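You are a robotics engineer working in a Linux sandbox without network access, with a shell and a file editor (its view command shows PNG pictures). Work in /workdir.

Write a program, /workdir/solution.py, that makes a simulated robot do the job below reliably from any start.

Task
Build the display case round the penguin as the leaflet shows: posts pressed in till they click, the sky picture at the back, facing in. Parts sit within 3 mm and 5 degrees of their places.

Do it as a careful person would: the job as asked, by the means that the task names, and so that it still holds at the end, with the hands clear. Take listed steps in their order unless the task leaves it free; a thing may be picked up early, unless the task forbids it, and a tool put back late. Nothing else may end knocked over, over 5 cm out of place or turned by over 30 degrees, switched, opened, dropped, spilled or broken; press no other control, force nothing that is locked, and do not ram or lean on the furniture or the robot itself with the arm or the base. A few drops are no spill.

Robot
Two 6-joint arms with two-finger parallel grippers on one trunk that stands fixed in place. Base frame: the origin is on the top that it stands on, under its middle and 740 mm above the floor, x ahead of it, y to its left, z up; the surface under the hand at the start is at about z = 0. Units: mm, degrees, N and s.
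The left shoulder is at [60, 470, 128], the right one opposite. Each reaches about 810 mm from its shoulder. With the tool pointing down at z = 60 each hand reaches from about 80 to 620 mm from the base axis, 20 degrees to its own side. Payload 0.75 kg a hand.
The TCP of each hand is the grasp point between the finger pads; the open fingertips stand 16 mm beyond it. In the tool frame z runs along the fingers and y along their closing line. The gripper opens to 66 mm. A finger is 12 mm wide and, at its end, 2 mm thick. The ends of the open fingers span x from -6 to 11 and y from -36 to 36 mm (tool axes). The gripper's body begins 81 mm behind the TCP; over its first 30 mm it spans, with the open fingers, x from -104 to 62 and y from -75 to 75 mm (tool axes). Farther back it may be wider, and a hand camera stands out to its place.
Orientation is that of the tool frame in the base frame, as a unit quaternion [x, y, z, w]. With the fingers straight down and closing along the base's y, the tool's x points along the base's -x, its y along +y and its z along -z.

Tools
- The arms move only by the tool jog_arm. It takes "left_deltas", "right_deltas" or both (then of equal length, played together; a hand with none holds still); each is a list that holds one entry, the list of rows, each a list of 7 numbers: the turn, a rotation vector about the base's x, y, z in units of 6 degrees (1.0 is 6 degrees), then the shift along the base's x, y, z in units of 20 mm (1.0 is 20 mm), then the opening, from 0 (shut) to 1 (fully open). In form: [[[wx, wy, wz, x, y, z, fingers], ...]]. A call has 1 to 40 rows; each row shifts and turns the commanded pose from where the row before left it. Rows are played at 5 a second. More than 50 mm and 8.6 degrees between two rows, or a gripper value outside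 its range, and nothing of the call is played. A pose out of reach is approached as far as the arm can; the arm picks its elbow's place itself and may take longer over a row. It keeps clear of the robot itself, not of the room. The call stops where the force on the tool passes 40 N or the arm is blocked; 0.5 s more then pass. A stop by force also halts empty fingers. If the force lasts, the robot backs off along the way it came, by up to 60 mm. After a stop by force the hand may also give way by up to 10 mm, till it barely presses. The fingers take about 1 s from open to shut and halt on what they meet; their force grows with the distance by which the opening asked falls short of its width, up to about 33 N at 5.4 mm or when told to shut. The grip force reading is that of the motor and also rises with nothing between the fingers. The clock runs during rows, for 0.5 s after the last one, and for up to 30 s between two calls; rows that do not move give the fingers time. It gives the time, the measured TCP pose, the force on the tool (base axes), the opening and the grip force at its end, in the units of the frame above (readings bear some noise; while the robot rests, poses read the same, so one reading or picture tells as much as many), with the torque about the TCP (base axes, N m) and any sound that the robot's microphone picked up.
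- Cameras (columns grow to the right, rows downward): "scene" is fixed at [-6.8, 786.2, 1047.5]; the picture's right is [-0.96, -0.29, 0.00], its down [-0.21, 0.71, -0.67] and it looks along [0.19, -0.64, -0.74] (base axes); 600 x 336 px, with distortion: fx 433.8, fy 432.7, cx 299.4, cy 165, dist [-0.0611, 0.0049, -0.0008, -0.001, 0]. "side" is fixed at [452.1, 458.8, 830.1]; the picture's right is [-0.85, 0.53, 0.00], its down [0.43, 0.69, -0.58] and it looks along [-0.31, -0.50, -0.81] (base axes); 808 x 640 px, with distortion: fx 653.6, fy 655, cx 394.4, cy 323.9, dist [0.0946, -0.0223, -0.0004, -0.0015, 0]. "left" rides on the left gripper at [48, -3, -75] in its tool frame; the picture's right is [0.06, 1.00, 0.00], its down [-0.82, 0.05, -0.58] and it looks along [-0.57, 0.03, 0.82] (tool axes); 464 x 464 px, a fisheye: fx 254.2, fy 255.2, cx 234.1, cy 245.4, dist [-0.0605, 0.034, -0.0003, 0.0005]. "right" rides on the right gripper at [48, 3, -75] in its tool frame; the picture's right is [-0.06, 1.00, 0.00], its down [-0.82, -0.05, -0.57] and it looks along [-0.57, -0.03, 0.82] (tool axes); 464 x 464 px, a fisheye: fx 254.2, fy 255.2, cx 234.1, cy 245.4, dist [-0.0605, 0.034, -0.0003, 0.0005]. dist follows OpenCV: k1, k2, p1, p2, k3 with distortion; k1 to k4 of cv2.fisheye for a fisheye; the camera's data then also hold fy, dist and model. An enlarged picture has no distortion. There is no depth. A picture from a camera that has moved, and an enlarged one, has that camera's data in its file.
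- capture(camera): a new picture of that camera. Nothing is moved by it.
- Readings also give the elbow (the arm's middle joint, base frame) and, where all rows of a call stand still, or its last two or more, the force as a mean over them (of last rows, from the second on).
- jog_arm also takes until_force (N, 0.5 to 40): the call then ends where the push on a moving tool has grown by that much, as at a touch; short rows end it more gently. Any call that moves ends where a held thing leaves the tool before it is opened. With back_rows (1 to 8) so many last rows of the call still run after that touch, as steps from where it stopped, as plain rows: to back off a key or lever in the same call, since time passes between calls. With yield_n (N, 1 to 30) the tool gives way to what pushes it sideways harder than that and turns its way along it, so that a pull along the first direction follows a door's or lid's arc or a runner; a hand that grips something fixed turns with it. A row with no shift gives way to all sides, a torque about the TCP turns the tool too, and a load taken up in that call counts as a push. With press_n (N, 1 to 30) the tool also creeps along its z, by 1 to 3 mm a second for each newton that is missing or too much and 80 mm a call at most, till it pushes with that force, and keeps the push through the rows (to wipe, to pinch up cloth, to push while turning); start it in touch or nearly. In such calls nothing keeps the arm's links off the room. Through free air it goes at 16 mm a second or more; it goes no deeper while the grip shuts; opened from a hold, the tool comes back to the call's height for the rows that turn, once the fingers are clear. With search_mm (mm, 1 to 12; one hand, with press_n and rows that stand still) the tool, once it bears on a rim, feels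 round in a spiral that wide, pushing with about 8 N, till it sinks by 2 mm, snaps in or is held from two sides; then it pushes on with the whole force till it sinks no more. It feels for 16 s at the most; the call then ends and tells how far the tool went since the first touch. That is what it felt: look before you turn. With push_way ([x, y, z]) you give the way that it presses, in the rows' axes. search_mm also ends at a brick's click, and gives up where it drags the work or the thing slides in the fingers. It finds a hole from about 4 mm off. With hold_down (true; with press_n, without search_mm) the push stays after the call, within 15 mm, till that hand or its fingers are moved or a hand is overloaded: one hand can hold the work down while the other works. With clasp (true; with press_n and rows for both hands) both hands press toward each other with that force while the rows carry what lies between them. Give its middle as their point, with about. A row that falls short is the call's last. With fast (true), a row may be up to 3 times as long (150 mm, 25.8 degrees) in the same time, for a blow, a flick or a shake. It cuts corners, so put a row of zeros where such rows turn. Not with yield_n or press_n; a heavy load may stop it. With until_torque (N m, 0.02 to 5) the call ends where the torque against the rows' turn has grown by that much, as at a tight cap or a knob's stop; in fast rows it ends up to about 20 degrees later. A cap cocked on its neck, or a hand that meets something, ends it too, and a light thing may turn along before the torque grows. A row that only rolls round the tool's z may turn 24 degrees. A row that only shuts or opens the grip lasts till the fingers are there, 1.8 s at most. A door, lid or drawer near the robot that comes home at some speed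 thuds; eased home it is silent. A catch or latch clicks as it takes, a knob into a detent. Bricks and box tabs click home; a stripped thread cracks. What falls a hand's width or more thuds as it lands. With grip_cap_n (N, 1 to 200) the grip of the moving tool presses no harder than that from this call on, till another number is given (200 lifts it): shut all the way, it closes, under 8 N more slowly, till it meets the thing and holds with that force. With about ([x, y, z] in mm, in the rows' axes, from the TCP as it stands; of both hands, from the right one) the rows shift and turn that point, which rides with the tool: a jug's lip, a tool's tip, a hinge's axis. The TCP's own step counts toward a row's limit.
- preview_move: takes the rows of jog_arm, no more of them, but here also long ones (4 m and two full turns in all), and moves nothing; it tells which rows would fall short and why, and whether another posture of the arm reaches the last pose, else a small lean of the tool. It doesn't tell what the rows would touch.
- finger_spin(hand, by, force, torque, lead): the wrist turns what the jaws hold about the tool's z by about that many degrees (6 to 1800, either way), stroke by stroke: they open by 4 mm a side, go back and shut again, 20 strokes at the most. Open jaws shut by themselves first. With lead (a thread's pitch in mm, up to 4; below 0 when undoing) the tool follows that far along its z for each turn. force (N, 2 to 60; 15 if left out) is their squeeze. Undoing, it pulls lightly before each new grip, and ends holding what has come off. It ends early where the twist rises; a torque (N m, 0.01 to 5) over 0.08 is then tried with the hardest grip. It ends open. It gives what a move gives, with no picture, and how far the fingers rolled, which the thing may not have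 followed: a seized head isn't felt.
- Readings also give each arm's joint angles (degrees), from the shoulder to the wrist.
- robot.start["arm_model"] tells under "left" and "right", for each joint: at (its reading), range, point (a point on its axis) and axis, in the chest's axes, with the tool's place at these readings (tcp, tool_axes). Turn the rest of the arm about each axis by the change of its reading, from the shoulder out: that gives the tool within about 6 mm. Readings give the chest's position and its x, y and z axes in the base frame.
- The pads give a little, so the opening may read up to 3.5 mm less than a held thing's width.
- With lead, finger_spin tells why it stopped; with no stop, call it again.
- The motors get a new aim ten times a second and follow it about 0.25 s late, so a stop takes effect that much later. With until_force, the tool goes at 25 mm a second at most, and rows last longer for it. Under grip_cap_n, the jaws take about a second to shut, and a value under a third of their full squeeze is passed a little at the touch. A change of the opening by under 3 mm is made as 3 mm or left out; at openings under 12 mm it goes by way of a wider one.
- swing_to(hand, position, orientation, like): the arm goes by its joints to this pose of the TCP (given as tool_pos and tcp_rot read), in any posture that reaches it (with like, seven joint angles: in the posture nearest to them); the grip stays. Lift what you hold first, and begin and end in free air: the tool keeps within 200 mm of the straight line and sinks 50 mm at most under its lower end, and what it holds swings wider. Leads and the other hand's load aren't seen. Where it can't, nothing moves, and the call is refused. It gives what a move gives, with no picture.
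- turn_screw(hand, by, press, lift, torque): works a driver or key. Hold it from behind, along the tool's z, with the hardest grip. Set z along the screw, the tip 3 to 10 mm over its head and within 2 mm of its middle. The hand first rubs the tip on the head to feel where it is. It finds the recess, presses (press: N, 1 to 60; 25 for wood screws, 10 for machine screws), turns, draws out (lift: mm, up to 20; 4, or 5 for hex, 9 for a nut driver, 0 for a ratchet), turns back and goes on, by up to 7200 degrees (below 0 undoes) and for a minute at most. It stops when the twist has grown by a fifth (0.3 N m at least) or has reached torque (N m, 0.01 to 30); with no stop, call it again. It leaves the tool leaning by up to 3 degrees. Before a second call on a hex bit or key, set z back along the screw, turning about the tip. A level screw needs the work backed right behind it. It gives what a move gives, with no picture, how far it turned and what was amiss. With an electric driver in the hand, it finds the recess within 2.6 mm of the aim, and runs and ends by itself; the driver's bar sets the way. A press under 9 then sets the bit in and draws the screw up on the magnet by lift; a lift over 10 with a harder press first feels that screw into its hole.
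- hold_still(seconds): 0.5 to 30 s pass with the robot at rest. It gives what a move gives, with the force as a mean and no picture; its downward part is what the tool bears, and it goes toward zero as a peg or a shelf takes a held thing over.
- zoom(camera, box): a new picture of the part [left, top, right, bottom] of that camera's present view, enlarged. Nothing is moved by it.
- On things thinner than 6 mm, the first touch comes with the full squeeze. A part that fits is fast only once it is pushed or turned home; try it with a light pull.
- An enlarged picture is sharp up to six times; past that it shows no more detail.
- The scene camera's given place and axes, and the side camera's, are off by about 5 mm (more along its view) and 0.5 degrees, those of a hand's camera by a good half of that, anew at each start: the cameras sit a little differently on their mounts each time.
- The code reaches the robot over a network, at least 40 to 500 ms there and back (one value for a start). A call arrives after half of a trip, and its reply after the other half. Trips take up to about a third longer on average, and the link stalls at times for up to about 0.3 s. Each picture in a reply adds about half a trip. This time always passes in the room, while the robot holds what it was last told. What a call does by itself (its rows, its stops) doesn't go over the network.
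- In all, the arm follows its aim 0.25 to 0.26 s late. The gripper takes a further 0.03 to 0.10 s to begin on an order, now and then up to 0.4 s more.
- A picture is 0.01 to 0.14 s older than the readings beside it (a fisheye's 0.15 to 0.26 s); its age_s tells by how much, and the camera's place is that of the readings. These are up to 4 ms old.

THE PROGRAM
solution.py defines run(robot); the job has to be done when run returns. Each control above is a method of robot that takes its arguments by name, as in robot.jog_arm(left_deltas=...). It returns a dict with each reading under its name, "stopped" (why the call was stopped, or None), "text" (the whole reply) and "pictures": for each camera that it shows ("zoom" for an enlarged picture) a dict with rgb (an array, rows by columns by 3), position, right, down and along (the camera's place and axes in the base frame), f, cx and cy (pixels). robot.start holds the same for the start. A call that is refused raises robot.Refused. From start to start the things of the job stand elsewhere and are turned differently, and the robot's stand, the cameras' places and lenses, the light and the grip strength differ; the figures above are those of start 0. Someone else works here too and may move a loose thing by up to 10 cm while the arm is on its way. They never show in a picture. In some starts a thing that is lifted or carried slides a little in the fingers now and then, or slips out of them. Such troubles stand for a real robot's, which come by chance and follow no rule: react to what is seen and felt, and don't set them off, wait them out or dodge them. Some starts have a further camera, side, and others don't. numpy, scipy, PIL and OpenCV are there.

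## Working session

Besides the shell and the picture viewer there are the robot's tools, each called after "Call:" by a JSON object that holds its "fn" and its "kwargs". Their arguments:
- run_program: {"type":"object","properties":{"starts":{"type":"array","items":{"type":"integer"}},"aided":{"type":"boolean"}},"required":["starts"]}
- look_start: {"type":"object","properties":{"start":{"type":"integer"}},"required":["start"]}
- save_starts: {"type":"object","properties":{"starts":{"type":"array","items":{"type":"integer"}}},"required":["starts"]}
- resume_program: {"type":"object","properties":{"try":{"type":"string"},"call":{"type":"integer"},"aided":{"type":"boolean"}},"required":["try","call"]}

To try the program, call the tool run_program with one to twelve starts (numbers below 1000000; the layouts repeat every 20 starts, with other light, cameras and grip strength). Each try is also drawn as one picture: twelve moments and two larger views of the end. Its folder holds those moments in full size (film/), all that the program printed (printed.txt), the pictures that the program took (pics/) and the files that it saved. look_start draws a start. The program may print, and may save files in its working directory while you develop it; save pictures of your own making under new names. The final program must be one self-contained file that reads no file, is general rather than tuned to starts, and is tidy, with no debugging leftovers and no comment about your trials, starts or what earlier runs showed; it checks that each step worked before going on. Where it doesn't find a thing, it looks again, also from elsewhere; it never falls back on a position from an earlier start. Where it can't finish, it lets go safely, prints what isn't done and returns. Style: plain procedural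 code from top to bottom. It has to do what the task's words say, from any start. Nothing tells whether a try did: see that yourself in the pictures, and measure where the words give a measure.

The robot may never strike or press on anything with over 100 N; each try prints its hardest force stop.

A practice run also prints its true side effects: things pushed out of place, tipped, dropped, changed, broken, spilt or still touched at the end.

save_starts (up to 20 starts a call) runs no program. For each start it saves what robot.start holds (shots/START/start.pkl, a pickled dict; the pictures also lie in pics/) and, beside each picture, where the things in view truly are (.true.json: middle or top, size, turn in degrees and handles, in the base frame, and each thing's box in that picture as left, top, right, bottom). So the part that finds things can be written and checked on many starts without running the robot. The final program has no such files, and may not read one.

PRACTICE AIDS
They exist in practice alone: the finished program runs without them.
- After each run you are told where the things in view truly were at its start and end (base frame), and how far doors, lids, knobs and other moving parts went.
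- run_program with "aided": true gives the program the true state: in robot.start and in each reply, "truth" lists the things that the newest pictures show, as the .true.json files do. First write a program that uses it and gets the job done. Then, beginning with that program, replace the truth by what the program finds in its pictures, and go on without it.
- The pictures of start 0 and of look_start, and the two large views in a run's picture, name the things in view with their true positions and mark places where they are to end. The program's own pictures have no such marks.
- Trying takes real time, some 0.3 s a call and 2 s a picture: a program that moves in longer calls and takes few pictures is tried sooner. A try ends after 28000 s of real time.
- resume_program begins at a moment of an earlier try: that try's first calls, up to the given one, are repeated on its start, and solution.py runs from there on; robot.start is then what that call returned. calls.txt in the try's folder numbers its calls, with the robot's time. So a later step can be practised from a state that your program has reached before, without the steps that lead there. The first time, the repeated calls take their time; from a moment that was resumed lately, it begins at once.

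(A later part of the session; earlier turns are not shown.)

```bash
cd /workdir/src; wc -l *.py; cat a_base.py
```

```text
  419 a_base.py
  258 b_arm.py
  177 c_posts.py
  221 d_panes.py
  119 e_lid.py
   74 x1.py
   74 x2.py
   14 x3.py
   22 x4.py
   12 x5.py
   28 x6.py
    6 x7.py
   27 x8.py
   23 x9.py
   77 z_debug.py
 1551 total
from types import SimpleNamespace

import cv2
import numpy as np
from scipy.ndimage import gaussian_filter1d
from scipy.spatial.transform import Rotation

# The kit, in mm, in the work board's frame: origin on the table under the plinth's middle,
# x toward the case's back, z up. A box is (x0, y0, z0, x1, y1, z1).
BOARD = (-130, -340, 0, 170, 340, 9)
PLINTH = (-66, -66, 9, 66, 66, 31)
PENGUIN = (-28, -32, 31, 26, 32, 98)
POST_RACK = (60, 103, 9, 100, 312, 25)
RACKED_POSTS = [(80, y) for y in (290, 235, 180, 125)]
RACKED_PANES = [(x, -215) for x in (95, 35, -25, -85)]
RAILS = [(x - 12, y - 45, 9, x + 12, y + 45, 31) for x, y in RACKED_PANES]
CROSS_BARS = [(-85, y - 6, 9, 95, y + 6, 13) for y in (-249, -181)]
SOCKETS = [(52, -52), (-52, -52), (-52, 52), (52, 52)]
SET_POSTS = [(x - 8, y - 8, 31, x + 8, y + 8, 141) for x, y in SOCKETS]
TINT = (120, 142, 132)


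class Trouble(Exception):
    """A step did not work."""


# ---------------------------------------------------------------- frames

def frame(at=(0, 0, 0), turn=(0, 0, 0)):
    """A 4 x 4 pose from a place and a rotation vector in radians."""
    pose = np.eye(4)
    pose[:3, :3] = cv2.Rodrigues(np.array(turn, float))[0]
    pose[:3, 3] = at
    return pose


def shift(x=0, y=0, z=0):
    return frame((x, y, z))


def spin(x=0, y=0, z=0):
    return frame(turn=np.radians([x, y, z]))


def inverse(pose):
    back = np.eye(4)
    back[:3, :3] = pose[:3, :3].T
    back[:3, 3] = -pose[:3, :3].T @ pose[:3, 3]
    return back


def apply(pose, points):
    return np.asarray(points, float) @ pose[:3, :3].T + pose[:3, 3]


def gap(goal, pose):
    """The turn (radians) and the shift that take pose to goal."""
    turn = Rotation.from_matrix(goal[:3, :3] @ pose[:3, :3].T).as_rotvec()
    return np.r_[turn, goal[:3, 3] - pose[:3, 3]]


def aim(at, heading, tilt):
    """A tool pose whose fingers lean by tilt from straight down toward the heading."""
    return shift(*at) @ spin(z=heading) @ spin(y=180 - tilt)


def yaw_of(pose):
    return np.degrees(np.arctan2(pose[1, 0], pose[0, 0]))


def lean_of(pose):
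    return np.degrees(np.arccos(min(1, pose[2, 2])))


# ---------------------------------------------------------------- pictures

def project(view, points):
    """Pixels of points given in the camera's axes."""
    if view.dist is None:
        scale = 1 / np.maximum(points[..., 2], 1e-3)
    else:
        radius = np.hypot(points[..., 0], points[..., 1]) + 1e-9
        angle = np.arctan2(radius, points[..., 2])
        scale = angle * np.polyval([*view.dist[::-1], 1], angle ** 2) / radius
    return points[..., :2] * scale[..., None] * view.focal + view.centre


def pixels_of(view, points):
    return project(view, apply(inverse(view.pose), points))


def make_view(picture):
    pose = shift(*picture["position"])
    axes = np.c_[picture["right"], picture["down"], picture["along"]]
    pose[:3, :3] = Rotation.from_matrix(axes).as_matrix()
    return SimpleNamespace(
        image=np.asarray(picture["rgb"], np.float32), pose=pose, given=pose,
        focal=np.array([picture["f"], picture.get("fy", picture["f"])]),
        centre=np.array([picture["cx"], picture["cy"]]) - 0.5,
        dist=picture["dist"] if picture.get("model") == "fisheye" else None)


def sample(image, pixels):
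    rows = pixels.reshape(len(pixels), -1, 2).astype(np.float32)
    parts = [cv2.remap(image, rows[i:i + 30000], None, cv2.INTER_LINEAR)
             for i in range(0, len(rows), 30000)]
    return np.concatenate(parts).reshape(pixels.shape[:-1] + image.shape[2:])


def blueness(rgb):
    return (rgb[..., 2] - rgb[..., 0]) / (rgb[..., 2] + rgb[..., 0] + 10)


# ---------------------------------------------------------------- fitting edge models
# A model is a list of (kind, edges). Each edge piece is three vectors: its middle, half of its
# length, and the way across it from the thing to its surroundings.

def edge(start, end, outward, step):
    start, end = np.array(start, float), np.array(end, float)
    count = max(1, round(np.linalg.norm(end - start) / step))
    middles = start + (np.arange(count)[:, None] + 0.5) / count * (end - start)
    return np.stack(np.broadcast_arrays(middles, (end - start) * 0.4 / count, np.array(outward, float)), 1)


def rim(x0, y0, x1, y1, z, step):
    return np.concatenate([edge((x0, y0, z), (x1, y0, z), (0, -1, 0), step),
                           edge((x0, y1, z), (x1, y1, z), (0, 1, 0), step),
                           edge((x0, y0, z), (x0, y1, z), (-1, 0, 0), step),
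                           edge((x1, y0, z), (x1, y1, z), (1, 0, 0), step)])


def outline(box, eye, step, radius=0.0):
    """The edges that bound a box with rounded edges as seen from eye."""
    corners = np.array(box, float).reshape(2, 3)
    pieces = [np.zeros((0, 3, 3))]
    for along in range(3):
        i, j = (along + 1) % 3, (along + 2) % 3
        for side_i, side_j in ((-1, -1), (-1, 1), (1, -1), (1, 1)):
            start = corners[0].copy()
            start[i], start[j] = corners[int(side_i > 0), i], corners[int(side_j > 0), j]
            sight = eye - start
            if (sight[i] * side_i > 0) == (sight[j] * side_j > 0):
                continue
            outward = np.zeros(3)
            outward[i], outward[j] = side_i * abs(sight[j]), side_j * abs(sight[i])
            outward /= np.linalg.norm(outward)
            start[[i, j]] -= radius * np.array([side_i, side_j])
            start += radius * outward
            end = start.copy()
            end[along] = corners[1, along]
            pieces.append(edge(start, end, outward, step))
    return np.concatenate(pieces)


def hidden(points, eye, boxes, margin=0.0):
    """Which points have one of the boxes between them and the eye."""
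    boxes = np.array(boxes, float)
    sight = eye - points
    sight = np.where(np.abs(sight) < 1e-6, 1e-6, sight)
    low = (boxes[:, None, :3] - margin - points) / sight
    high = (boxes[:, None, 3:] + margin - points) / sight
    enter, leave = np.minimum(low, high).max(2), np.maximum(low, high).min(2)
    return ((leave > np.maximum(enter, 0)) & (enter < 1)).any(0)


def match(view, pose, kind, edges, reach):
    """Looks across each edge piece for its like in the picture, up to reach mm away.

    Gives the pieces' places, how their pixels move with them, the offsets found in pixels
    (nan for none), the pixels per mm and which pieces could have been seen.
    """
    to_camera = inverse(view.pose) @ pose
    points = apply(to_camera, edges[:, 0])
    pixels = project(view, points)
    inside = ((points[:, 2] > 0.3 * np.linalg.norm(points, axis=1)) & (pixels > 3).all(1)
              & (pixels < np.array(view.image.shape[1::-1]) - 4).all(1))
    if not inside.any():
        return None
    edges, points, pixels = edges[inside], points[inside], pixels[inside]
    slope = np.stack([project(view, points + 0.01 * axis) - pixels for axis in to_camera[:3, :3].T], 2) * 100
    along = np.einsum("nij,nj->ni", slope, edges[:, 1])
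    across = along[:, ::-1] * [-1, 1] / (np.linalg.norm(along, axis=1)[:, None] + 1e-9)
    scale = np.einsum("ni,nij,nj->n", across, slope, edges[:, 2])
    across, scale = across * np.sign(scale)[:, None], np.abs(scale)
    pitch = scale * reach / 12 if kind == "grid" else np.maximum(scale * reach / 12, 0.25)
    steps = np.arange(-16.0, 17)
    probes = (pixels[:, None, None] + (pitch[:, None] * steps)[:, :, None, None] * across[:, None, None]
              + np.linspace(-1, 1, 7)[:, None] * along[:, None, None])
    profile = sample(view.image, probes).mean(2)
    level = profile.mean((1, 2))[:, None] + 10
    lit = cv2.erode(profile.max(2), np.ones((1, 9))) > (40 if kind in ("grid", "on blue") else -1)
    seen = lit[:, 16]
    if kind == "grid":
        seen = seen & (blueness(profile)[:, 6:-6].min(1) > 0.03) & (scale > 0.55)
        bend = gaussian_filter1d(profile[..., :2].mean(2), 2.2, axis=1, order=2, mode="nearest")
        strength, need = -12 * bend / level * seen[:, None], 0.008
    else:
        rise = 5 * gaussian_filter1d(profile, 2, axis=1, order=1, mode="nearest") / level[..., None]
        untinted = gaussian_filter1d(profile, 2, axis=1, mode="nearest") - TINT
        untinted /= np.linalg.norm(untinted, axis=2, keepdims=True) + 1
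        strength, need = {"on blue": (rise[..., 2] - rise[..., 0], 0.06),
                          "tinted": ((rise * untinted).sum(2), 4 / level),
                          "walnut": (rise[..., 2], 0.1),
                          "dark": (rise.mean(2), 0.06),
                          "light": (-rise.mean(2), 0.04),
                          "any": (np.linalg.norm(rise, axis=2), 5 / level)}[kind]
    before, here, after = strength[:, :-2], strength[:, 1:-1], strength[:, 2:]
    peak = (here > before) & (here >= after) & (here > need) & lit[:, 1:-1]
    best = np.where(peak, here * np.exp(-0.5 * (steps[1:-1] / 9) ** 2), 0).argmax(1)
    before, here, after = (part[np.arange(len(best)), best] for part in (before, here, after))
    offset = (steps[best + 1] + 0.5 * (before - after) / (before - 2 * here + after - 1e-12)) * pitch
    offset[~peak.any(1)] = np.nan
    response = np.einsum("ni,nij->nj", across, slope) @ pose[:3, :3].T
    return apply(pose, edges[:, 0]), response, offset, scale, seen, np.c_[pixels, across]


def fit(pose, views, model, pivot, spread, reaches):
    """Moves a model from pose till its edges lie on those in the views.

    spread tells how far it may move, in its own axes: three turns about the pivot in degrees and
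    three shifts in mm. The result tells for edges and grid lines how many were found in place
    and what share that is.
    """
    prior, axes = pose, np.kron(np.eye(2), pose[:3, :3])
    units = np.repeat([np.degrees(1), 1], 3)
    firmness = axes @ np.diag((units / spread) ** 2) @ axes.T
    for reach in reaches:
        found = [(kind, match(view, pose, kind, edges, min(reach, 4.5) if kind == "grid" else reach), view)
                 for view in views for kind, edges in model(apply(inverse(pose), view.pose[:3, 3]), reach)]
        found = [entry for entry in found if entry[1] is not None]
        if not found:
            return SimpleNamespace(pose=pose, edges=0, edge_share=0, lines=0, line_share=0, doubt=np.array(spread), found=[])
        points, response, offset, scale, seen = (np.concatenate([entry[1][k] for entry in found]) for k in range(5))
        grid = np.concatenate([np.full(len(entry[1][0]), entry[0] == "grid") for entry in found])
        hit = ~np.isnan(offset)
        jacobian = np.c_[np.cross(points - pivot, response), response][hit]
        noise = np.hypot(np.where(grid, 0.2, 0.45), np.where(grid, 0.12, 0.15) * scale)[hit]
        moved = gap(pose @ inverse(prior) @ shift(*pivot), shift(*pivot))
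        step = np.zeros(6)
        for slack in (0.5, 0.3, 0.18, 0.1, 0.06, 0.06):
            width = np.hypot(noise, slack * reach * scale[hit])
            weight = (1 + ((offset[hit] - jacobian @ step) / width / 2) ** 2) ** -2 / width ** 2
            normal = jacobian.T @ (jacobian * weight[:, None]) + firmness
            step = np.linalg.solve(normal, jacobian.T @ (weight * offset[hit]) - firmness @ moved)
        pose = frame(pivot + step[3:], step[:3]) @ shift(*-np.asarray(pivot)) @ pose
    good = hit.copy()
    good[hit] = np.abs(offset[hit] - jacobian @ step) < 2.5 * noise
    return SimpleNamespace(
        pose=pose, doubt=np.sqrt(np.diag(np.linalg.inv(normal))) * units, found=found,
        edges=(good & ~grid).sum(), edge_share=(good & ~grid).sum() / max(1, (seen & ~grid).sum()),
        lines=(good & grid).sum(), line_share=(good & grid).sum() / max(1, (seen & grid).sum()))


def change_of(view, before):
    """How much each pixel differs, from 0 to 1, between two pictures taken from one place.
    Colour counts for more than brightness, which exposure and shadows change."""
    ratio = np.log((cv2.GaussianBlur(view.image, (0, 0), 0.8) + 20) / (cv2.GaussianBlur(before.image, (0, 0), 0.8) + 20))
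    ratio -= np.median(ratio[before.image.mean(2) > 70], axis=0)
    brightness = ratio.mean(2, keepdims=True)
    return np.tanh(np.linalg.norm(ratio - 0.85 * brightness, axis=2) ** 2 / 0.06 ** 2)


def greyness(view):
    """How much each pixel looks like bare metal, from 0 to 1."""
    return np.clip(1.8 - np.abs(blueness(cv2.GaussianBlur(view.image, (0, 0), 0.8)) + 0.03) / 0.06, 0, 1)


def find_slid(pose, tool, model, marked):
    """Where a held part has slid and swung to in the fingers.

    marked pairs views with images that are 1 where the part may be and 0 elsewhere.
    """
    ahead = np.cross(tool[:3, 1], (0, 0, 1))
    shifts = np.array([along * ahead + (0, 0, up) for along in range(-8, 9) for up in range(-26, 9)])
    outlines = [model(apply(inverse(pose), view.pose[:3, 3]), 0)[0][1] for view, _ in marked]
    guesses = []
    for swing in range(-14, 15):
        swung = tool @ spin(y=swing) @ inverse(tool) @ pose
        scores = -0.002 * (np.linalg.norm(shifts, axis=1) + abs(swing))
        for (view, mark), edges in zip(marked, outlines):
            for way in (-3, -1.2, 1.2, 3):
                points = apply(swung, edges[:, 0] + way * edges[:, 2]) + shifts[:, None]
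                scores -= np.sign(way) * sample(mark, pixels_of(view, points)).mean(1) / 2
        guesses.append((scores.max(), shift(*shifts[scores.argmax()]) @ swung))
    return max(guesses, key=lambda guess: guess[0])[1]


def square_guesses(view, height, count):
    """The likeliest poses of a walnut square, 132 mm wide, whose top is at this height."""
    steps = np.arange(-450.0, 451, 3)
    grid = np.stack(np.meshgrid(steps, steps, [0], indexing="ij"), -1)[:, :, 0]
    image = cv2.GaussianBlur(view.image, (0, 0), 0.8)
    guesses = []
    for yaw in range(-44, 45, 4):
        plane = shift(*view.pose[:2, 3], height) @ spin(z=yaw)
        red, green, blue = np.moveaxis(sample(image, pixels_of(view, apply(plane, grid))), 2, 0)
        brown = np.clip((red - green) / (red + green + 20) / 0.06, 0, 1)
        scores = 2 * cv2.blur(brown, (40, 40))
        for axis, line in ((0, (42, 1)), (1, (1, 42))):
            for side in (1, -1):
                rise = np.tanh(3 * np.log((np.roll(blue, -2 * side, axis) + 20) / (blue + 20))) * brown
                scores += np.roll(cv2.blur(rise, line), -21 * side, axis)
        for _ in range(count):
            best = np.unravel_index(scores.argmax(), scores.shape)
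            guesses.append((scores[best], plane @ shift(*grid[best])))
            scores[np.linalg.norm(grid - grid[best], axis=2) < 60] = 0
    chosen = []
    for _, pose in sorted(guesses, key=lambda guess: -guess[0]):
        if all(np.linalg.norm(gap(pose, other)[3:]) > 30 for other in chosen):
            chosen.append(pose)
    return chosen[:count]


# ---------------------------------------------------------------- the board and the fingers

GRID = np.concatenate([edge((x, -330, 9), (x, 330, 9), (1, 0, 0), 10) for x in range(-120, 161, 10)]
                      + [edge((-120, y, 9), (160, y, 9), (0, 1, 0), 10) for y in range(-330, 331, 10)])
GRID[:, 1] *= 0.75


def plinth_edges(eye):
    """The plinth's outline in the case's frame."""
    edges = outline(PLINTH, eye, 8, 0.6)
    return edges[~hidden(edges[:, 0] + 1.5 * edges[:, 2], eye, [PLINTH, PENGUIN])]


def board_model(case):
    """The board's rim, racks and grid lines, with the plinth standing at case."""
    wood = [POST_RACK, *RAILS]

    def model(eye, reach):
        case_eye = apply(inverse(case), eye)

        def in_sight(edges, offset, margin):
            points = edges[:, 0] + offset * edges[:, 2]
            return edges[~(hidden(points, eye, wood + CROSS_BARS, margin)
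                           | hidden(apply(inverse(case), points), case_eye, [PLINTH, PENGUIN], margin))]

        plinth = plinth_edges(case_eye) @ case[:3, :3].T
        plinth[:, 0] += case[:3, 3]
        edges = np.concatenate([rim(*BOARD[:2], *BOARD[3:], 8) * [[1], [1], [-1]]]
                               + [outline(box, eye, 8, 0.6) for box in wood])
        return [("on blue", in_sight(edges, 1.5, 0)),
                ("grid", in_sight(GRID, 0, 2)) if reach < 5 else ("walnut", in_sight(plinth, 1.5, 0))]

    return model


def board_guesses(view, edges, span, count):
    """The likeliest poses of the board, judged by where the picture is blue and where not."""
    blue = np.clip((blueness(view.image) - 0.04) / 0.08, -1, 1) * (view.image.max(2) > 50)
    blue = cv2.GaussianBlur(blue.astype(np.float32), (0, 0), 1)
    eye = view.pose[:3, 3]
    points = np.concatenate([edges[:, 0] + way * edges[:, 2] for way in (-9, -4, 4, 9)])
    weights = np.repeat([-1, -1, 1, 1], len(edges)) / np.linalg.norm(points - eye, axis=1)
    steps = np.linspace(-span, span, 2 * round(span / 6) + 1)
    shifts = np.stack(np.meshgrid(steps, steps, [-10, 0, 10]), -1).reshape(-1, 3)
    guesses = []
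    for yaw in (-8, -4, 0, 4, 8):
        turned = shift(*eye) @ spin(z=yaw) @ shift(*-eye)
        scores = np.concatenate([sample(blue, pixels_of(view, apply(turned, points) + part[:, None])) @ weights
                                 for part in np.array_split(shifts, len(shifts) // 500 + 1)])
        for _ in range(2):
            best = shifts[scores.argmax()]
            guesses.append((scores.max(), shift(*best) @ turned))
            scores[np.linalg.norm((shifts - best)[:, :2], axis=1) < 14] = -np.inf
    return [pose for _, pose in sorted(guesses, key=lambda guess: -guess[0])[:count]]


def board_found(view, model, result):
    """Whether the grid fits, and the edges fit better than they would one square further on."""
    if result.lines < 100 or result.line_share < 0.25 or result.edges < 30 or result.edge_share < 0.4:
        return False
    eye = apply(inverse(result.pose), view.pose[:3, 3])
    parts = model(eye, 10)
    lead = 0 if np.linalg.norm((eye - view.pose[:3, 3])[:2]) < 4 else 5
    result.counts = []
    for axis in np.eye(3)[:2]:
        counts = []
        for step in (0, 10, -10):
            found = [match(view, result.pose @ shift(*axis * step), kind, edges[np.abs(edges[:, 1] @ axis) < 1], 3)
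                     for kind, edges in parts]
            counts.append(sum(((np.abs(each[2]) < 0.7 + each[3]) & (each[3] > 0.4)).sum() for each in found if each))
        result.counts.append(counts)
        if counts[0] - max(counts[1:]) < lead:
            return False
    return True


def find_board(view, case, span):
    """Where the board is in the frame that the view's pose is given in; None if it isn't seen."""
    eye, model = view.pose[:3, 3], board_model(case)
    spread, wide = (4, 4, 4, 10, 10, 10), (20, 14, 8, 5, 4, 3, 2)
    if span == 0:
        for reaches in ((7, 5, 4, 2), wide):
            result = fit(np.eye(4), [view], model, eye, spread, reaches)
            if board_found(view, model, result):
                return result
    edges = np.concatenate([edges for _, edges in model(eye, 10)])[::2]
    results = [fit(guess, [view], model, eye, spread, wide) for guess in board_guesses(view, edges, max(span, 42), 4)]
    result = max(results, key=lambda each: each.edges * each.edge_share * each.line_share)
    return result if board_found(view, model, result) else None


def finger_model(width):
    """The outline of the finger ends in the tool's frame."""
    pieces = []
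    for side in (1, -1):
        mirror = np.array([1, side, 1])
        for start, end, outward in FINGER:
            pieces.append(edge((np.array(start) + [0, width / 2, 0]) * mirror,
                               (np.array(end) + [0, width / 2, 0]) * mirror, outward * mirror, 3))
    edges = np.concatenate(pieces)
    return lambda eye, reach: [("dark", edges)]


FINGER = [((9.6, -1.6, 13.9), (11.7, 15.3, -9.5), (0.7, 0, 0.7)),
          ((-3.5, 0.25, 14), (-20.7, 5.1, -34.5), (0, -1, 0)),
          ((6, 0, 16.4), (-1, 0, 16.4), (0, -1, 0))]
```

```bash
cd /workdir/src; cat b_arm.py
```

```text
# ---------------------------------------------------------------- the arms
# A hand's true pose in the board's frame is its joint readings, corrected by what its camera
# last saw, run through the arm's model. Moves place the held part, or the TCP of an empty hand.

JOINTS = [0, 1, 3, 4, 5, 6]
DOWN = (0, 0, -1)
FRICTION = np.radians([0.17, 0.75, 0.4, 0.2, 0.25, 0.18])
STIFFNESS = 1000 * np.array([100, 190, 300, 50, 100, 15])


def forward(hand, angles):
    """The tool's pose at these joint angles, and how it moves with each of them."""
    chain, axes, points = np.eye(4), [], []
    for axis, point, turn in zip(hand.axes, hand.points, angles - hand.zero):
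        axes.append(chain[:3, :3] @ axis)
        points.append(apply(chain, point))
        chain = chain @ frame(point, axis * turn) @ shift(*-point)
    tool = chain @ hand.tool
    return tool, np.c_[axes, np.cross(axes, tool[:3, 3] - points)].T


def backward(hand, pose):
    """The joint angles, near the present ones, that put the tool at this pose."""
    angles = hand.angles.copy()
    for _ in range(40):
        tool, jacobian = forward(hand, angles)
        step = np.linalg.solve(jacobian, gap(pose, tool))
        angles += step * min(1, 0.3 / (np.abs(step).max() + 1e-12))
        if np.abs(step).max() < 1e-6:
            return angles
    raise Trouble(f"a place is out of the {hand.name} hand's reach")


def read_pose(reply, name):
    pose = shift(*reply[name + "_tool_pos"])
    pose[:3, :3] = Rotation.from_quat(reply[name + "_tcp_rot"]).as_matrix()
    return pose


def take_readings(hand, reply):
    hand.angles = np.radians(reply[hand.name + "_joint angles"])[JOINTS]
    hand.angles = backward(hand, read_pose(reply, hand.name))
    hand.width = reply[hand.name + "_gripper_width"]
    hand.force = np.array(reply[hand.name + "_wrist_force"])
    hand.kit.heard += str(reply.get("heard", ""))
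    record(hand, reply)


def make_hand(robot, name, kit):
    start = robot.start
    model, chest = start["arm_model"][name], np.array(start["chest position"])
    tool = shift(*(model["tcp"] + chest))
    tool[:3, :3] = Rotation.from_matrix(np.transpose(model["tool_axes"])).as_matrix()
    axes = np.array(model["axis"])[JOINTS]
    hand = SimpleNamespace(
        robot=robot, name=name, kit=kit, tool=tool, zero=np.radians(model["at"])[JOINTS],
        axes=axes / np.linalg.norm(axes, axis=1)[:, None], points=np.array(model["point"])[JOINTS] + chest,
        mount=inverse(read_pose(start, name)) @ make_view(start["pictures"][name]).given,
        shoulder=np.array(model["point"][1]) + chest, board=shift(300), error=np.zeros(6), sag=np.zeros(6),
        opening=1.0, held=np.eye(4), origin=None)
    take_readings(hand, start)
    hand.command = hand.angles.copy()
    return hand


def tool_of(hand):
    return inverse(hand.board) @ forward(hand, hand.angles + hand.error)[0]


def pose_of(hand):
    return tool_of(hand) @ hand.held


def angles_for(hand, pose):
    return backward(hand, hand.board @ pose @ inverse(hand.held)) - hand.error


def stretch(hand, tool):
    """How far the wrist is from the shoulder with the tool at this pose."""
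    return np.linalg.norm(apply(hand.board @ tool, (0, 0, -200)) - hand.shoulder)


def play(hand, rows):
    """Plays rows of (turn in radians, shift in mm)."""
    rows = [[*map(float, np.degrees(row[:3]) / 6), *map(float, row[3:] / 20), hand.opening] for row in rows]
    reply = hand.robot.jog_arm(**{hand.name + "_deltas": [rows]})
    take_readings(hand, reply)
    if reply["stopped"]:
        hand.command = hand.angles + hand.sag
        raise Trouble(f"the {hand.name} hand was stopped: {reply['stopped']}")


def drive(hand, command, speed=60, rest=0):
    """Takes the motors' aim to these joint angles along a straight line."""
    way = gap(forward(hand, command)[0], forward(hand, hand.command)[0])
    span = max(np.linalg.norm(way[3:]), 250 * np.linalg.norm(way[:3]))
    count = max(2, int(np.ceil(5 * span / speed)))
    shares = np.ones(count) if count < 5 else np.r_[0.4, 0.8, np.ones(count - 3), 0.7, 0.4, 0.2]
    rows = [way * share / shares.sum() for share in shares] + [np.zeros(6)] * rest
    hand.command = command
    for first in range(0, len(rows), 40):
        play(hand, rows[first:first + 40])


def move(hand, goal, speed=150):
    """Goes through free air in one stroke, allowing for the joints' sag and friction."""
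    angles = angles_for(hand, goal)
    push = np.clip(2 * (angles - hand.angles), -FRICTION, FRICTION)
    drive(hand, angles + hand.sag + push, speed, rest=1)
    lag = hand.command - hand.angles
    hand.sag = np.clip(hand.sag + np.clip(lag - hand.sag - push, -FRICTION / 2, FRICTION / 2),
                       lag - FRICTION, lag + FRICTION)


def nudge(hand, by, turn=(0, 0, 0), point=(0, 0, 0)):
    """Shifts the motors' aim and turns it about a point of the held part.

    The shoulder has much friction, so its aim jumps most of that when it has to turn back.
    """
    aimed = inverse(hand.board) @ forward(hand, hand.command + hand.error)[0] @ hand.held
    place = apply(aimed, point)
    command = angles_for(hand, frame(place + by, turn) @ shift(*-place) @ aimed)
    wish = command[1] - hand.command[1]
    if abs(wish) > 0.001:
        slack = np.sign(wish) * (command - hand.angles - hand.sag)[1]
        command[1] += np.sign(wish) * max(0, 0.85 * FRICTION[1] - slack)
    drive(hand, command)
    if hand.force[2] < 3.5:
        lag = hand.command - hand.angles
        hand.sag = np.clip(hand.sag, lag - FRICTION, lag + FRICTION)


def miss_of(hand, goal, point=(0, 0, 0)):
    """The turn still worth making and the shift that a point of the part lacks to its goal."""
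    miss = gap(goal @ shift(*point), pose_of(hand) @ shift(*point))
    return miss[:3] - np.clip(miss[:3], -0.004, 0.004), miss[3:]


def glide(hand, goal, way, stride=2.5, point=(0, 0, 0), limit=6):
    """Creeps along a way to the goal, steering all the while; tells whether it got there.

    Joints that keep turning one way follow small corrections, while joints at rest stick.
    It gives up where the hand is borne up by more than limit newtons, or stays behind its aim.
    """
    way = np.array(way) / np.linalg.norm(way)
    ahead, load = 0, 0
    turn, miss = miss_of(hand, goal, point)
    while miss @ way > 0.6:
        before = miss @ way
        step = min(stride, max(1.2, 0.45 * before))
        aside = 0.5 * (miss - before * way)
        nudge(hand, step * way + aside * min(1, step / (np.linalg.norm(aside) + 1e-9)), 0.5 * turn, point)
        turn, miss = miss_of(hand, goal, point)
        ahead = max(0, ahead + step - (before - miss @ way))
        load = 0.3 * load + 0.7 * hand.force[2]
        trace("glide", hand, goal, point, ahead)
        if load > limit or ahead > 25:
            return False
    return True


def bear_down(hand, angles, force, point=(0, 0, 0)):
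    """Aims the soft joints so that, from these angles, a point of the part pushes straight down."""
    tool, jacobian = forward(hand, angles)
    push = np.array([0, 0, -force])
    lever = tool[:3, :3] @ apply(hand.held, point)
    drive(hand, angles + hand.sag + jacobian.T @ np.r_[np.cross(lever, push), push] / STIFFNESS)


def peck(hand, goal, point, tries):
    """Glides a point of the part down to its goal. While it lands on a rim, it eases off and
    aims at the next of the tries, which are sideways shifts. Tells whether it got there."""
    for x, y in tries:
        if glide(hand, goal @ shift(x, y), DOWN, 1.6, point, 5):
            return True
        say("peck")
        bear_down(hand, hand.angles, 0)
        nudge(hand, (0, 0, 4))
    return False


def grip(hand, width, rows):
    hand.opening = width / 66
    play(hand, [np.zeros(6)] * rows)


def clasp(hand, part, hold, width):
    """Shuts the fingers on a part of this pose and width; tells whether they hold it."""
    grip(hand, 0, 4)
    trace("taken", hand, part @ hold, (0, 0, 0), hand.reply[hand.name + "_grasp_force"])
    if not max(0.7, width - 3.5) < hand.width < width + 1.5:
        grip(hand, width + 24, 4)
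        return False
    hand.held, hand.origin = inverse(hold), tool_of(hand) @ inverse(hold)
    return True


def release(hand, width):
    hand.held, hand.origin = np.eye(4), None
    grip(hand, width, 4)


def snapshot(hand):
    view = make_view(hand.robot.capture(camera=hand.name)["pictures"][hand.name])
    view.pose = tool_of(hand) @ hand.mount
    return view


def close_up(hand, view, points):
    """An enlarged picture of these points, taken from where view was."""
    pixels = pixels_of(view, points)
    size = np.array(view.image.shape[1::-1])
    half = min(max(np.ptp(pixels, axis=0).max() / 2 + 8, size.min() / 12), size.min() / 2 - 1)
    middle = np.clip((pixels.min(0) + pixels.max(0)) / 2, half, size - half)
    box = [int(round(side)) for side in (*(middle - half), *(middle + half))]
    enlarged = make_view(hand.robot.zoom(camera=hand.name, box=box)["pictures"]["zoom"])
    enlarged.pose = view.pose @ inverse(view.given) @ enlarged.given
    return enlarged


def look(hand, *details):
    """Takes a picture, and a close-up of each set of points, and learns from the board in them
    where the hand truly is. Gives the views."""
    views = [snapshot(hand)]
    board = find_board(views[0], hand.kit.case, 0)
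    if board is None:
        note("lost", hand, views[0])
        raise Trouble(f"the {hand.name} hand's camera does not see the board")
    if details:
        views += [close_up(hand, views[0], points) for points in details]
        board = fit(board.pose, views, board_model(hand.kit.case), views[0].pose[:3, 3], (1, 1, 1, 3, 3, 3), (2, 1.5))
    for view in views:
        view.pose = inverse(board.pose) @ view.pose
    hand.error = backward(hand, hand.board @ views[0].pose @ inverse(hand.mount)) - hand.angles
    for view in views:
        note("look", hand, view, board)
    return views


def calibrate(hand):
    """Finds how the camera sits beside the fingers and where the board lies."""
    view = snapshot(hand)
    view.pose = hand.mount
    fingers = fit(np.eye(4), [view], finger_model(hand.width), np.zeros(3), (0.3, 0.3, 0.3, 4, 4, 4),
                  (8, 8, 6, 4, 3, 2, 1.5))
    hand.mount = inverse(fingers.pose) @ hand.mount
    view.pose = tool_of(hand) @ hand.mount
    board = find_board(view, hand.kit.case, 108)
    note("calibrate", hand, view, board)
    if board is None or fingers.edge_share < 0.75:
        return False
    camera = inverse(board.pose) @ view.pose
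    x, y, _ = (hand.board @ view.pose)[:3, 3] - camera[:3, 3]
    hand.board = shift(x, y)
    hand.error = backward(hand, hand.board @ camera @ inverse(hand.mount)) - hand.angles
    return True
```

```bash
cd /workdir/src; cat c_posts.py
```

```text
# ---------------------------------------------------------------- the plinth

def watch(hand, place, heading):
    """Sends an empty hand to look down at a place from its own side of the case."""
    move(hand, shift(*place) @ spin(z=-heading if hand.name == "left" else heading) @ aim((-135, 0, 85), 0, 38))


def fit_plinth(guess, view):
    result = fit(guess, [view], lambda eye, reach: [("walnut", plinth_edges(eye))], guess[:3, 3],
                 (0.01, 0.01, 5, 5, 5, 0.01), (14, 10, 6, 4, 2.5, 1.5))
    tell("case", result, guess)
    return result


def see_case(hand, *points):
    """Follows the plinth, which stands loose on the board. Gives a close-up of it and of the points."""
    kit = hand.kit
    for _ in range(3):
        corners = apply(kit.case, [(x, y, z) for x in (-70, 70) for y in (-70, 70) for z in (9, 70)])
        wide, close = look(hand, [*corners, *points])
        result = fit_plinth(kit.case, close)
        if result.edges >= 25 and result.edge_share >= 0.45:
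            kit.case = result.pose
            return close
        results = [fit_plinth(guess @ shift(z=-31), wide) for guess in square_guesses(wide, 31, 5)]
        results = [each for each in results if np.linalg.norm(gap(each.pose, kit.case)[3:]) < 125]
        if results:
            kit.case = max(results, key=lambda each: each.edges * each.edge_share).pose
        move(hand, shift(z=25) @ pose_of(hand))
    raise Trouble("the plinth is not to be seen")


# ---------------------------------------------------------------- the posts
# A post's frame has its origin in the middle of its foot.

POST_HOLD = aim((0, 0, 95), -90, 42) @ shift(z=-10)
POST_LEAN = spin(x=-3.5, y=-3.5)


def post_model(eye, reach):
    """The lower part of a post: its outline and, if one faces the eye, a groove."""
    body = outline((-8, -8, 0, 8, 8, 124), eye, 4, 0.5)
    bearing = np.degrees(np.arctan2(eye[1], eye[0]))
    facing = 90 * round(bearing / 90)
    groove = np.concatenate([edge((8, 2.2 * side, 16), (8, 2.2 * side, 72), (0, side, 0), 8) for side in (1, -1)])
    model = [("any", body[body[:, 0, 2] < 72])]
    return model + [("dark", groove @ spin(z=facing)[:3, :3].T)] * int(abs(bearing - facing) < 15)


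def see_held_post(hand, other):
    """Finds, from both hands' cameras, how the post sits in the fingers; tells whether it could."""
    ends = [(0, 0, -25), (0, 0, 75)]
    views = [see_case(other, *apply(pose_of(hand), ends)), look(hand, apply(pose_of(hand), ends))[1]]
    tool = tool_of(hand)
    guess = find_slid(tool @ inverse(POST_HOLD), tool, post_model, [(view, greyness(view)) for view in views])
    result = fit(guess, views, post_model, apply(guess, (0, 0, 90)), (1.5, 0.5, 0.4, 0.4, 1.5, 1.5), (3, 2, 1.2, 0.8))
    tell("post", result, tool @ inverse(POST_HOLD))
    note("post", hand, None, result)
    if result.edge_share < 0.65:
        return False
    hand.held = inverse(tool) @ result.pose
    return True


def take_post(hand, place):
    post = shift(*place, 9)
    hold = post @ POST_HOLD
    for _ in range(3):
        move(hand, shift(0, 30, 80) @ hold)
        look(hand)
        grip(hand, 40, 1)
        move(hand, shift(0, 20, 24) @ hold, 80)
        look(hand)
        glide(hand, hold, (0, -20, -24), 6)
        grip(hand, 14, 4)
        if clasp(hand, post, POST_HOLD, 16):
            move(hand, shift(z=35) @ post, 40)
            move(hand, shift(z=152) @ post)
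            return
    raise Trouble("a post is not in its rack")


def enter_socket(hand, socket):
    """Leads a leaning post in by the low corner of its foot; tells whether it went in."""
    above = socket @ shift(0.9, -0.9, 0.5) @ POST_LEAN
    miss = miss_of(hand, above)[1]
    if np.linalg.norm(miss[:2]) > -0.3 * miss[2]:
        return False
    glide(hand, above, DOWN, 3)
    return glide(hand, socket @ shift(-0.2, 0.2, -7) @ POST_LEAN, DOWN, 1.6, limit=8)


def press_post(hand, socket):
    """Sets an entered post upright and presses it down till it clicks or slides in the fingers."""
    for _ in range(8):
        turn, miss = miss_of(hand, socket)
        if np.abs(turn).max() < 0.008:
            break
        nudge(hand, np.array([0, 0, -1.0 if miss[2] < 11 else 0]), 0.6 * turn)
        trace("right", hand, socket)
    for force in range(6, 37, 3):
        upright = shift(*-miss_of(hand, socket)[1]) @ socket
        bear_down(hand, angles_for(hand, upright), force)
        trace("press", hand, socket, (0, 0, 0), force)
        if clicked(hand) or miss_of(hand, socket)[1][2] > 17 or hand.force[2] > 32:
            break
    bear_down(hand, hand.angles, 0)


def press_from_above(hand, socket):
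    """Presses a post with the fingertips on either side of its peg."""
    tips = (0, 0, 16)
    on_top = socket @ aim((0, 0, 110), -90, 25) @ shift(z=-16)
    move(hand, shift(z=45) @ on_top, 80)
    grip(hand, 10, 5)
    look(hand)
    glide(hand, shift(z=-3) @ on_top, DOWN, 3, tips, 4)
    for force in range(9, 37, 3):
        bear_down(hand, hand.angles, force, tips)
        trace("top", hand, on_top, tips, force)
        if clicked(hand) or hand.force[2] > 32:
            break
    bear_down(hand, hand.angles, 0)
    move(hand, shift(0, 20, 60) @ pose_of(hand), 80)


def clicked(hand):
    return "snap" in hand.kit.heard


def stands_in(hand, other, socket):
    """Whether the held post is seen to stand in the socket."""
    if not see_held_post(hand, other):
        return False
    x, y, z = (inverse(hand.kit.case @ socket) @ pose_of(hand))[:3, 3]
    return np.hypot(x, y) < 2.5 and z < -5


def set_post(hand, other, socket):
    """Puts the held post in a socket and presses it till it clicks."""
    kit = hand.kit
    move(hand, kit.case @ shift(socket[0, 3], max(socket[1, 3], 0), 161))
    see_case(other)
    look(hand)
    kit.heard = ""
    for attempt in range(6):
        move(hand, kit.case @ socket @ shift(z=42) @ POST_LEAN, 100)
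        if not see_held_post(hand, other):
            move(other, shift(z=15) @ pose_of(other))
            continue
        glide(hand, kit.case @ socket @ shift(0.9, -0.9, 15) @ POST_LEAN, DOWN, 5)
        if see_held_post(hand, other) and enter_socket(hand, kit.case @ socket):
            press_post(hand, kit.case @ socket)
            if clicked(hand) or stands_in(hand, other, socket):
                break
        say("NOT IN")
    else:
        raise Trouble("a post does not go into its socket")
    say("clicked", clicked(hand), "attempt", attempt)
    release(hand, 40)
    move(hand, shift(0, 20, 90) @ pose_of(hand), 80)
    for _ in range(3):
        if not clicked(hand):
            see_case(other)
            press_from_above(hand, kit.case @ socket)
    if not clicked(hand):
        raise Trouble("a post does not click")


def fit_post(left, right, place, socket):
    x, y = socket
    say("POST", x, y)
    watch(right, apply(left.kit.case, (x, y, 120)), 105 if x > 0 and y > 0 else 62)
    take_post(left, place)
    set_post(left, right, shift(x, y, 31))
```

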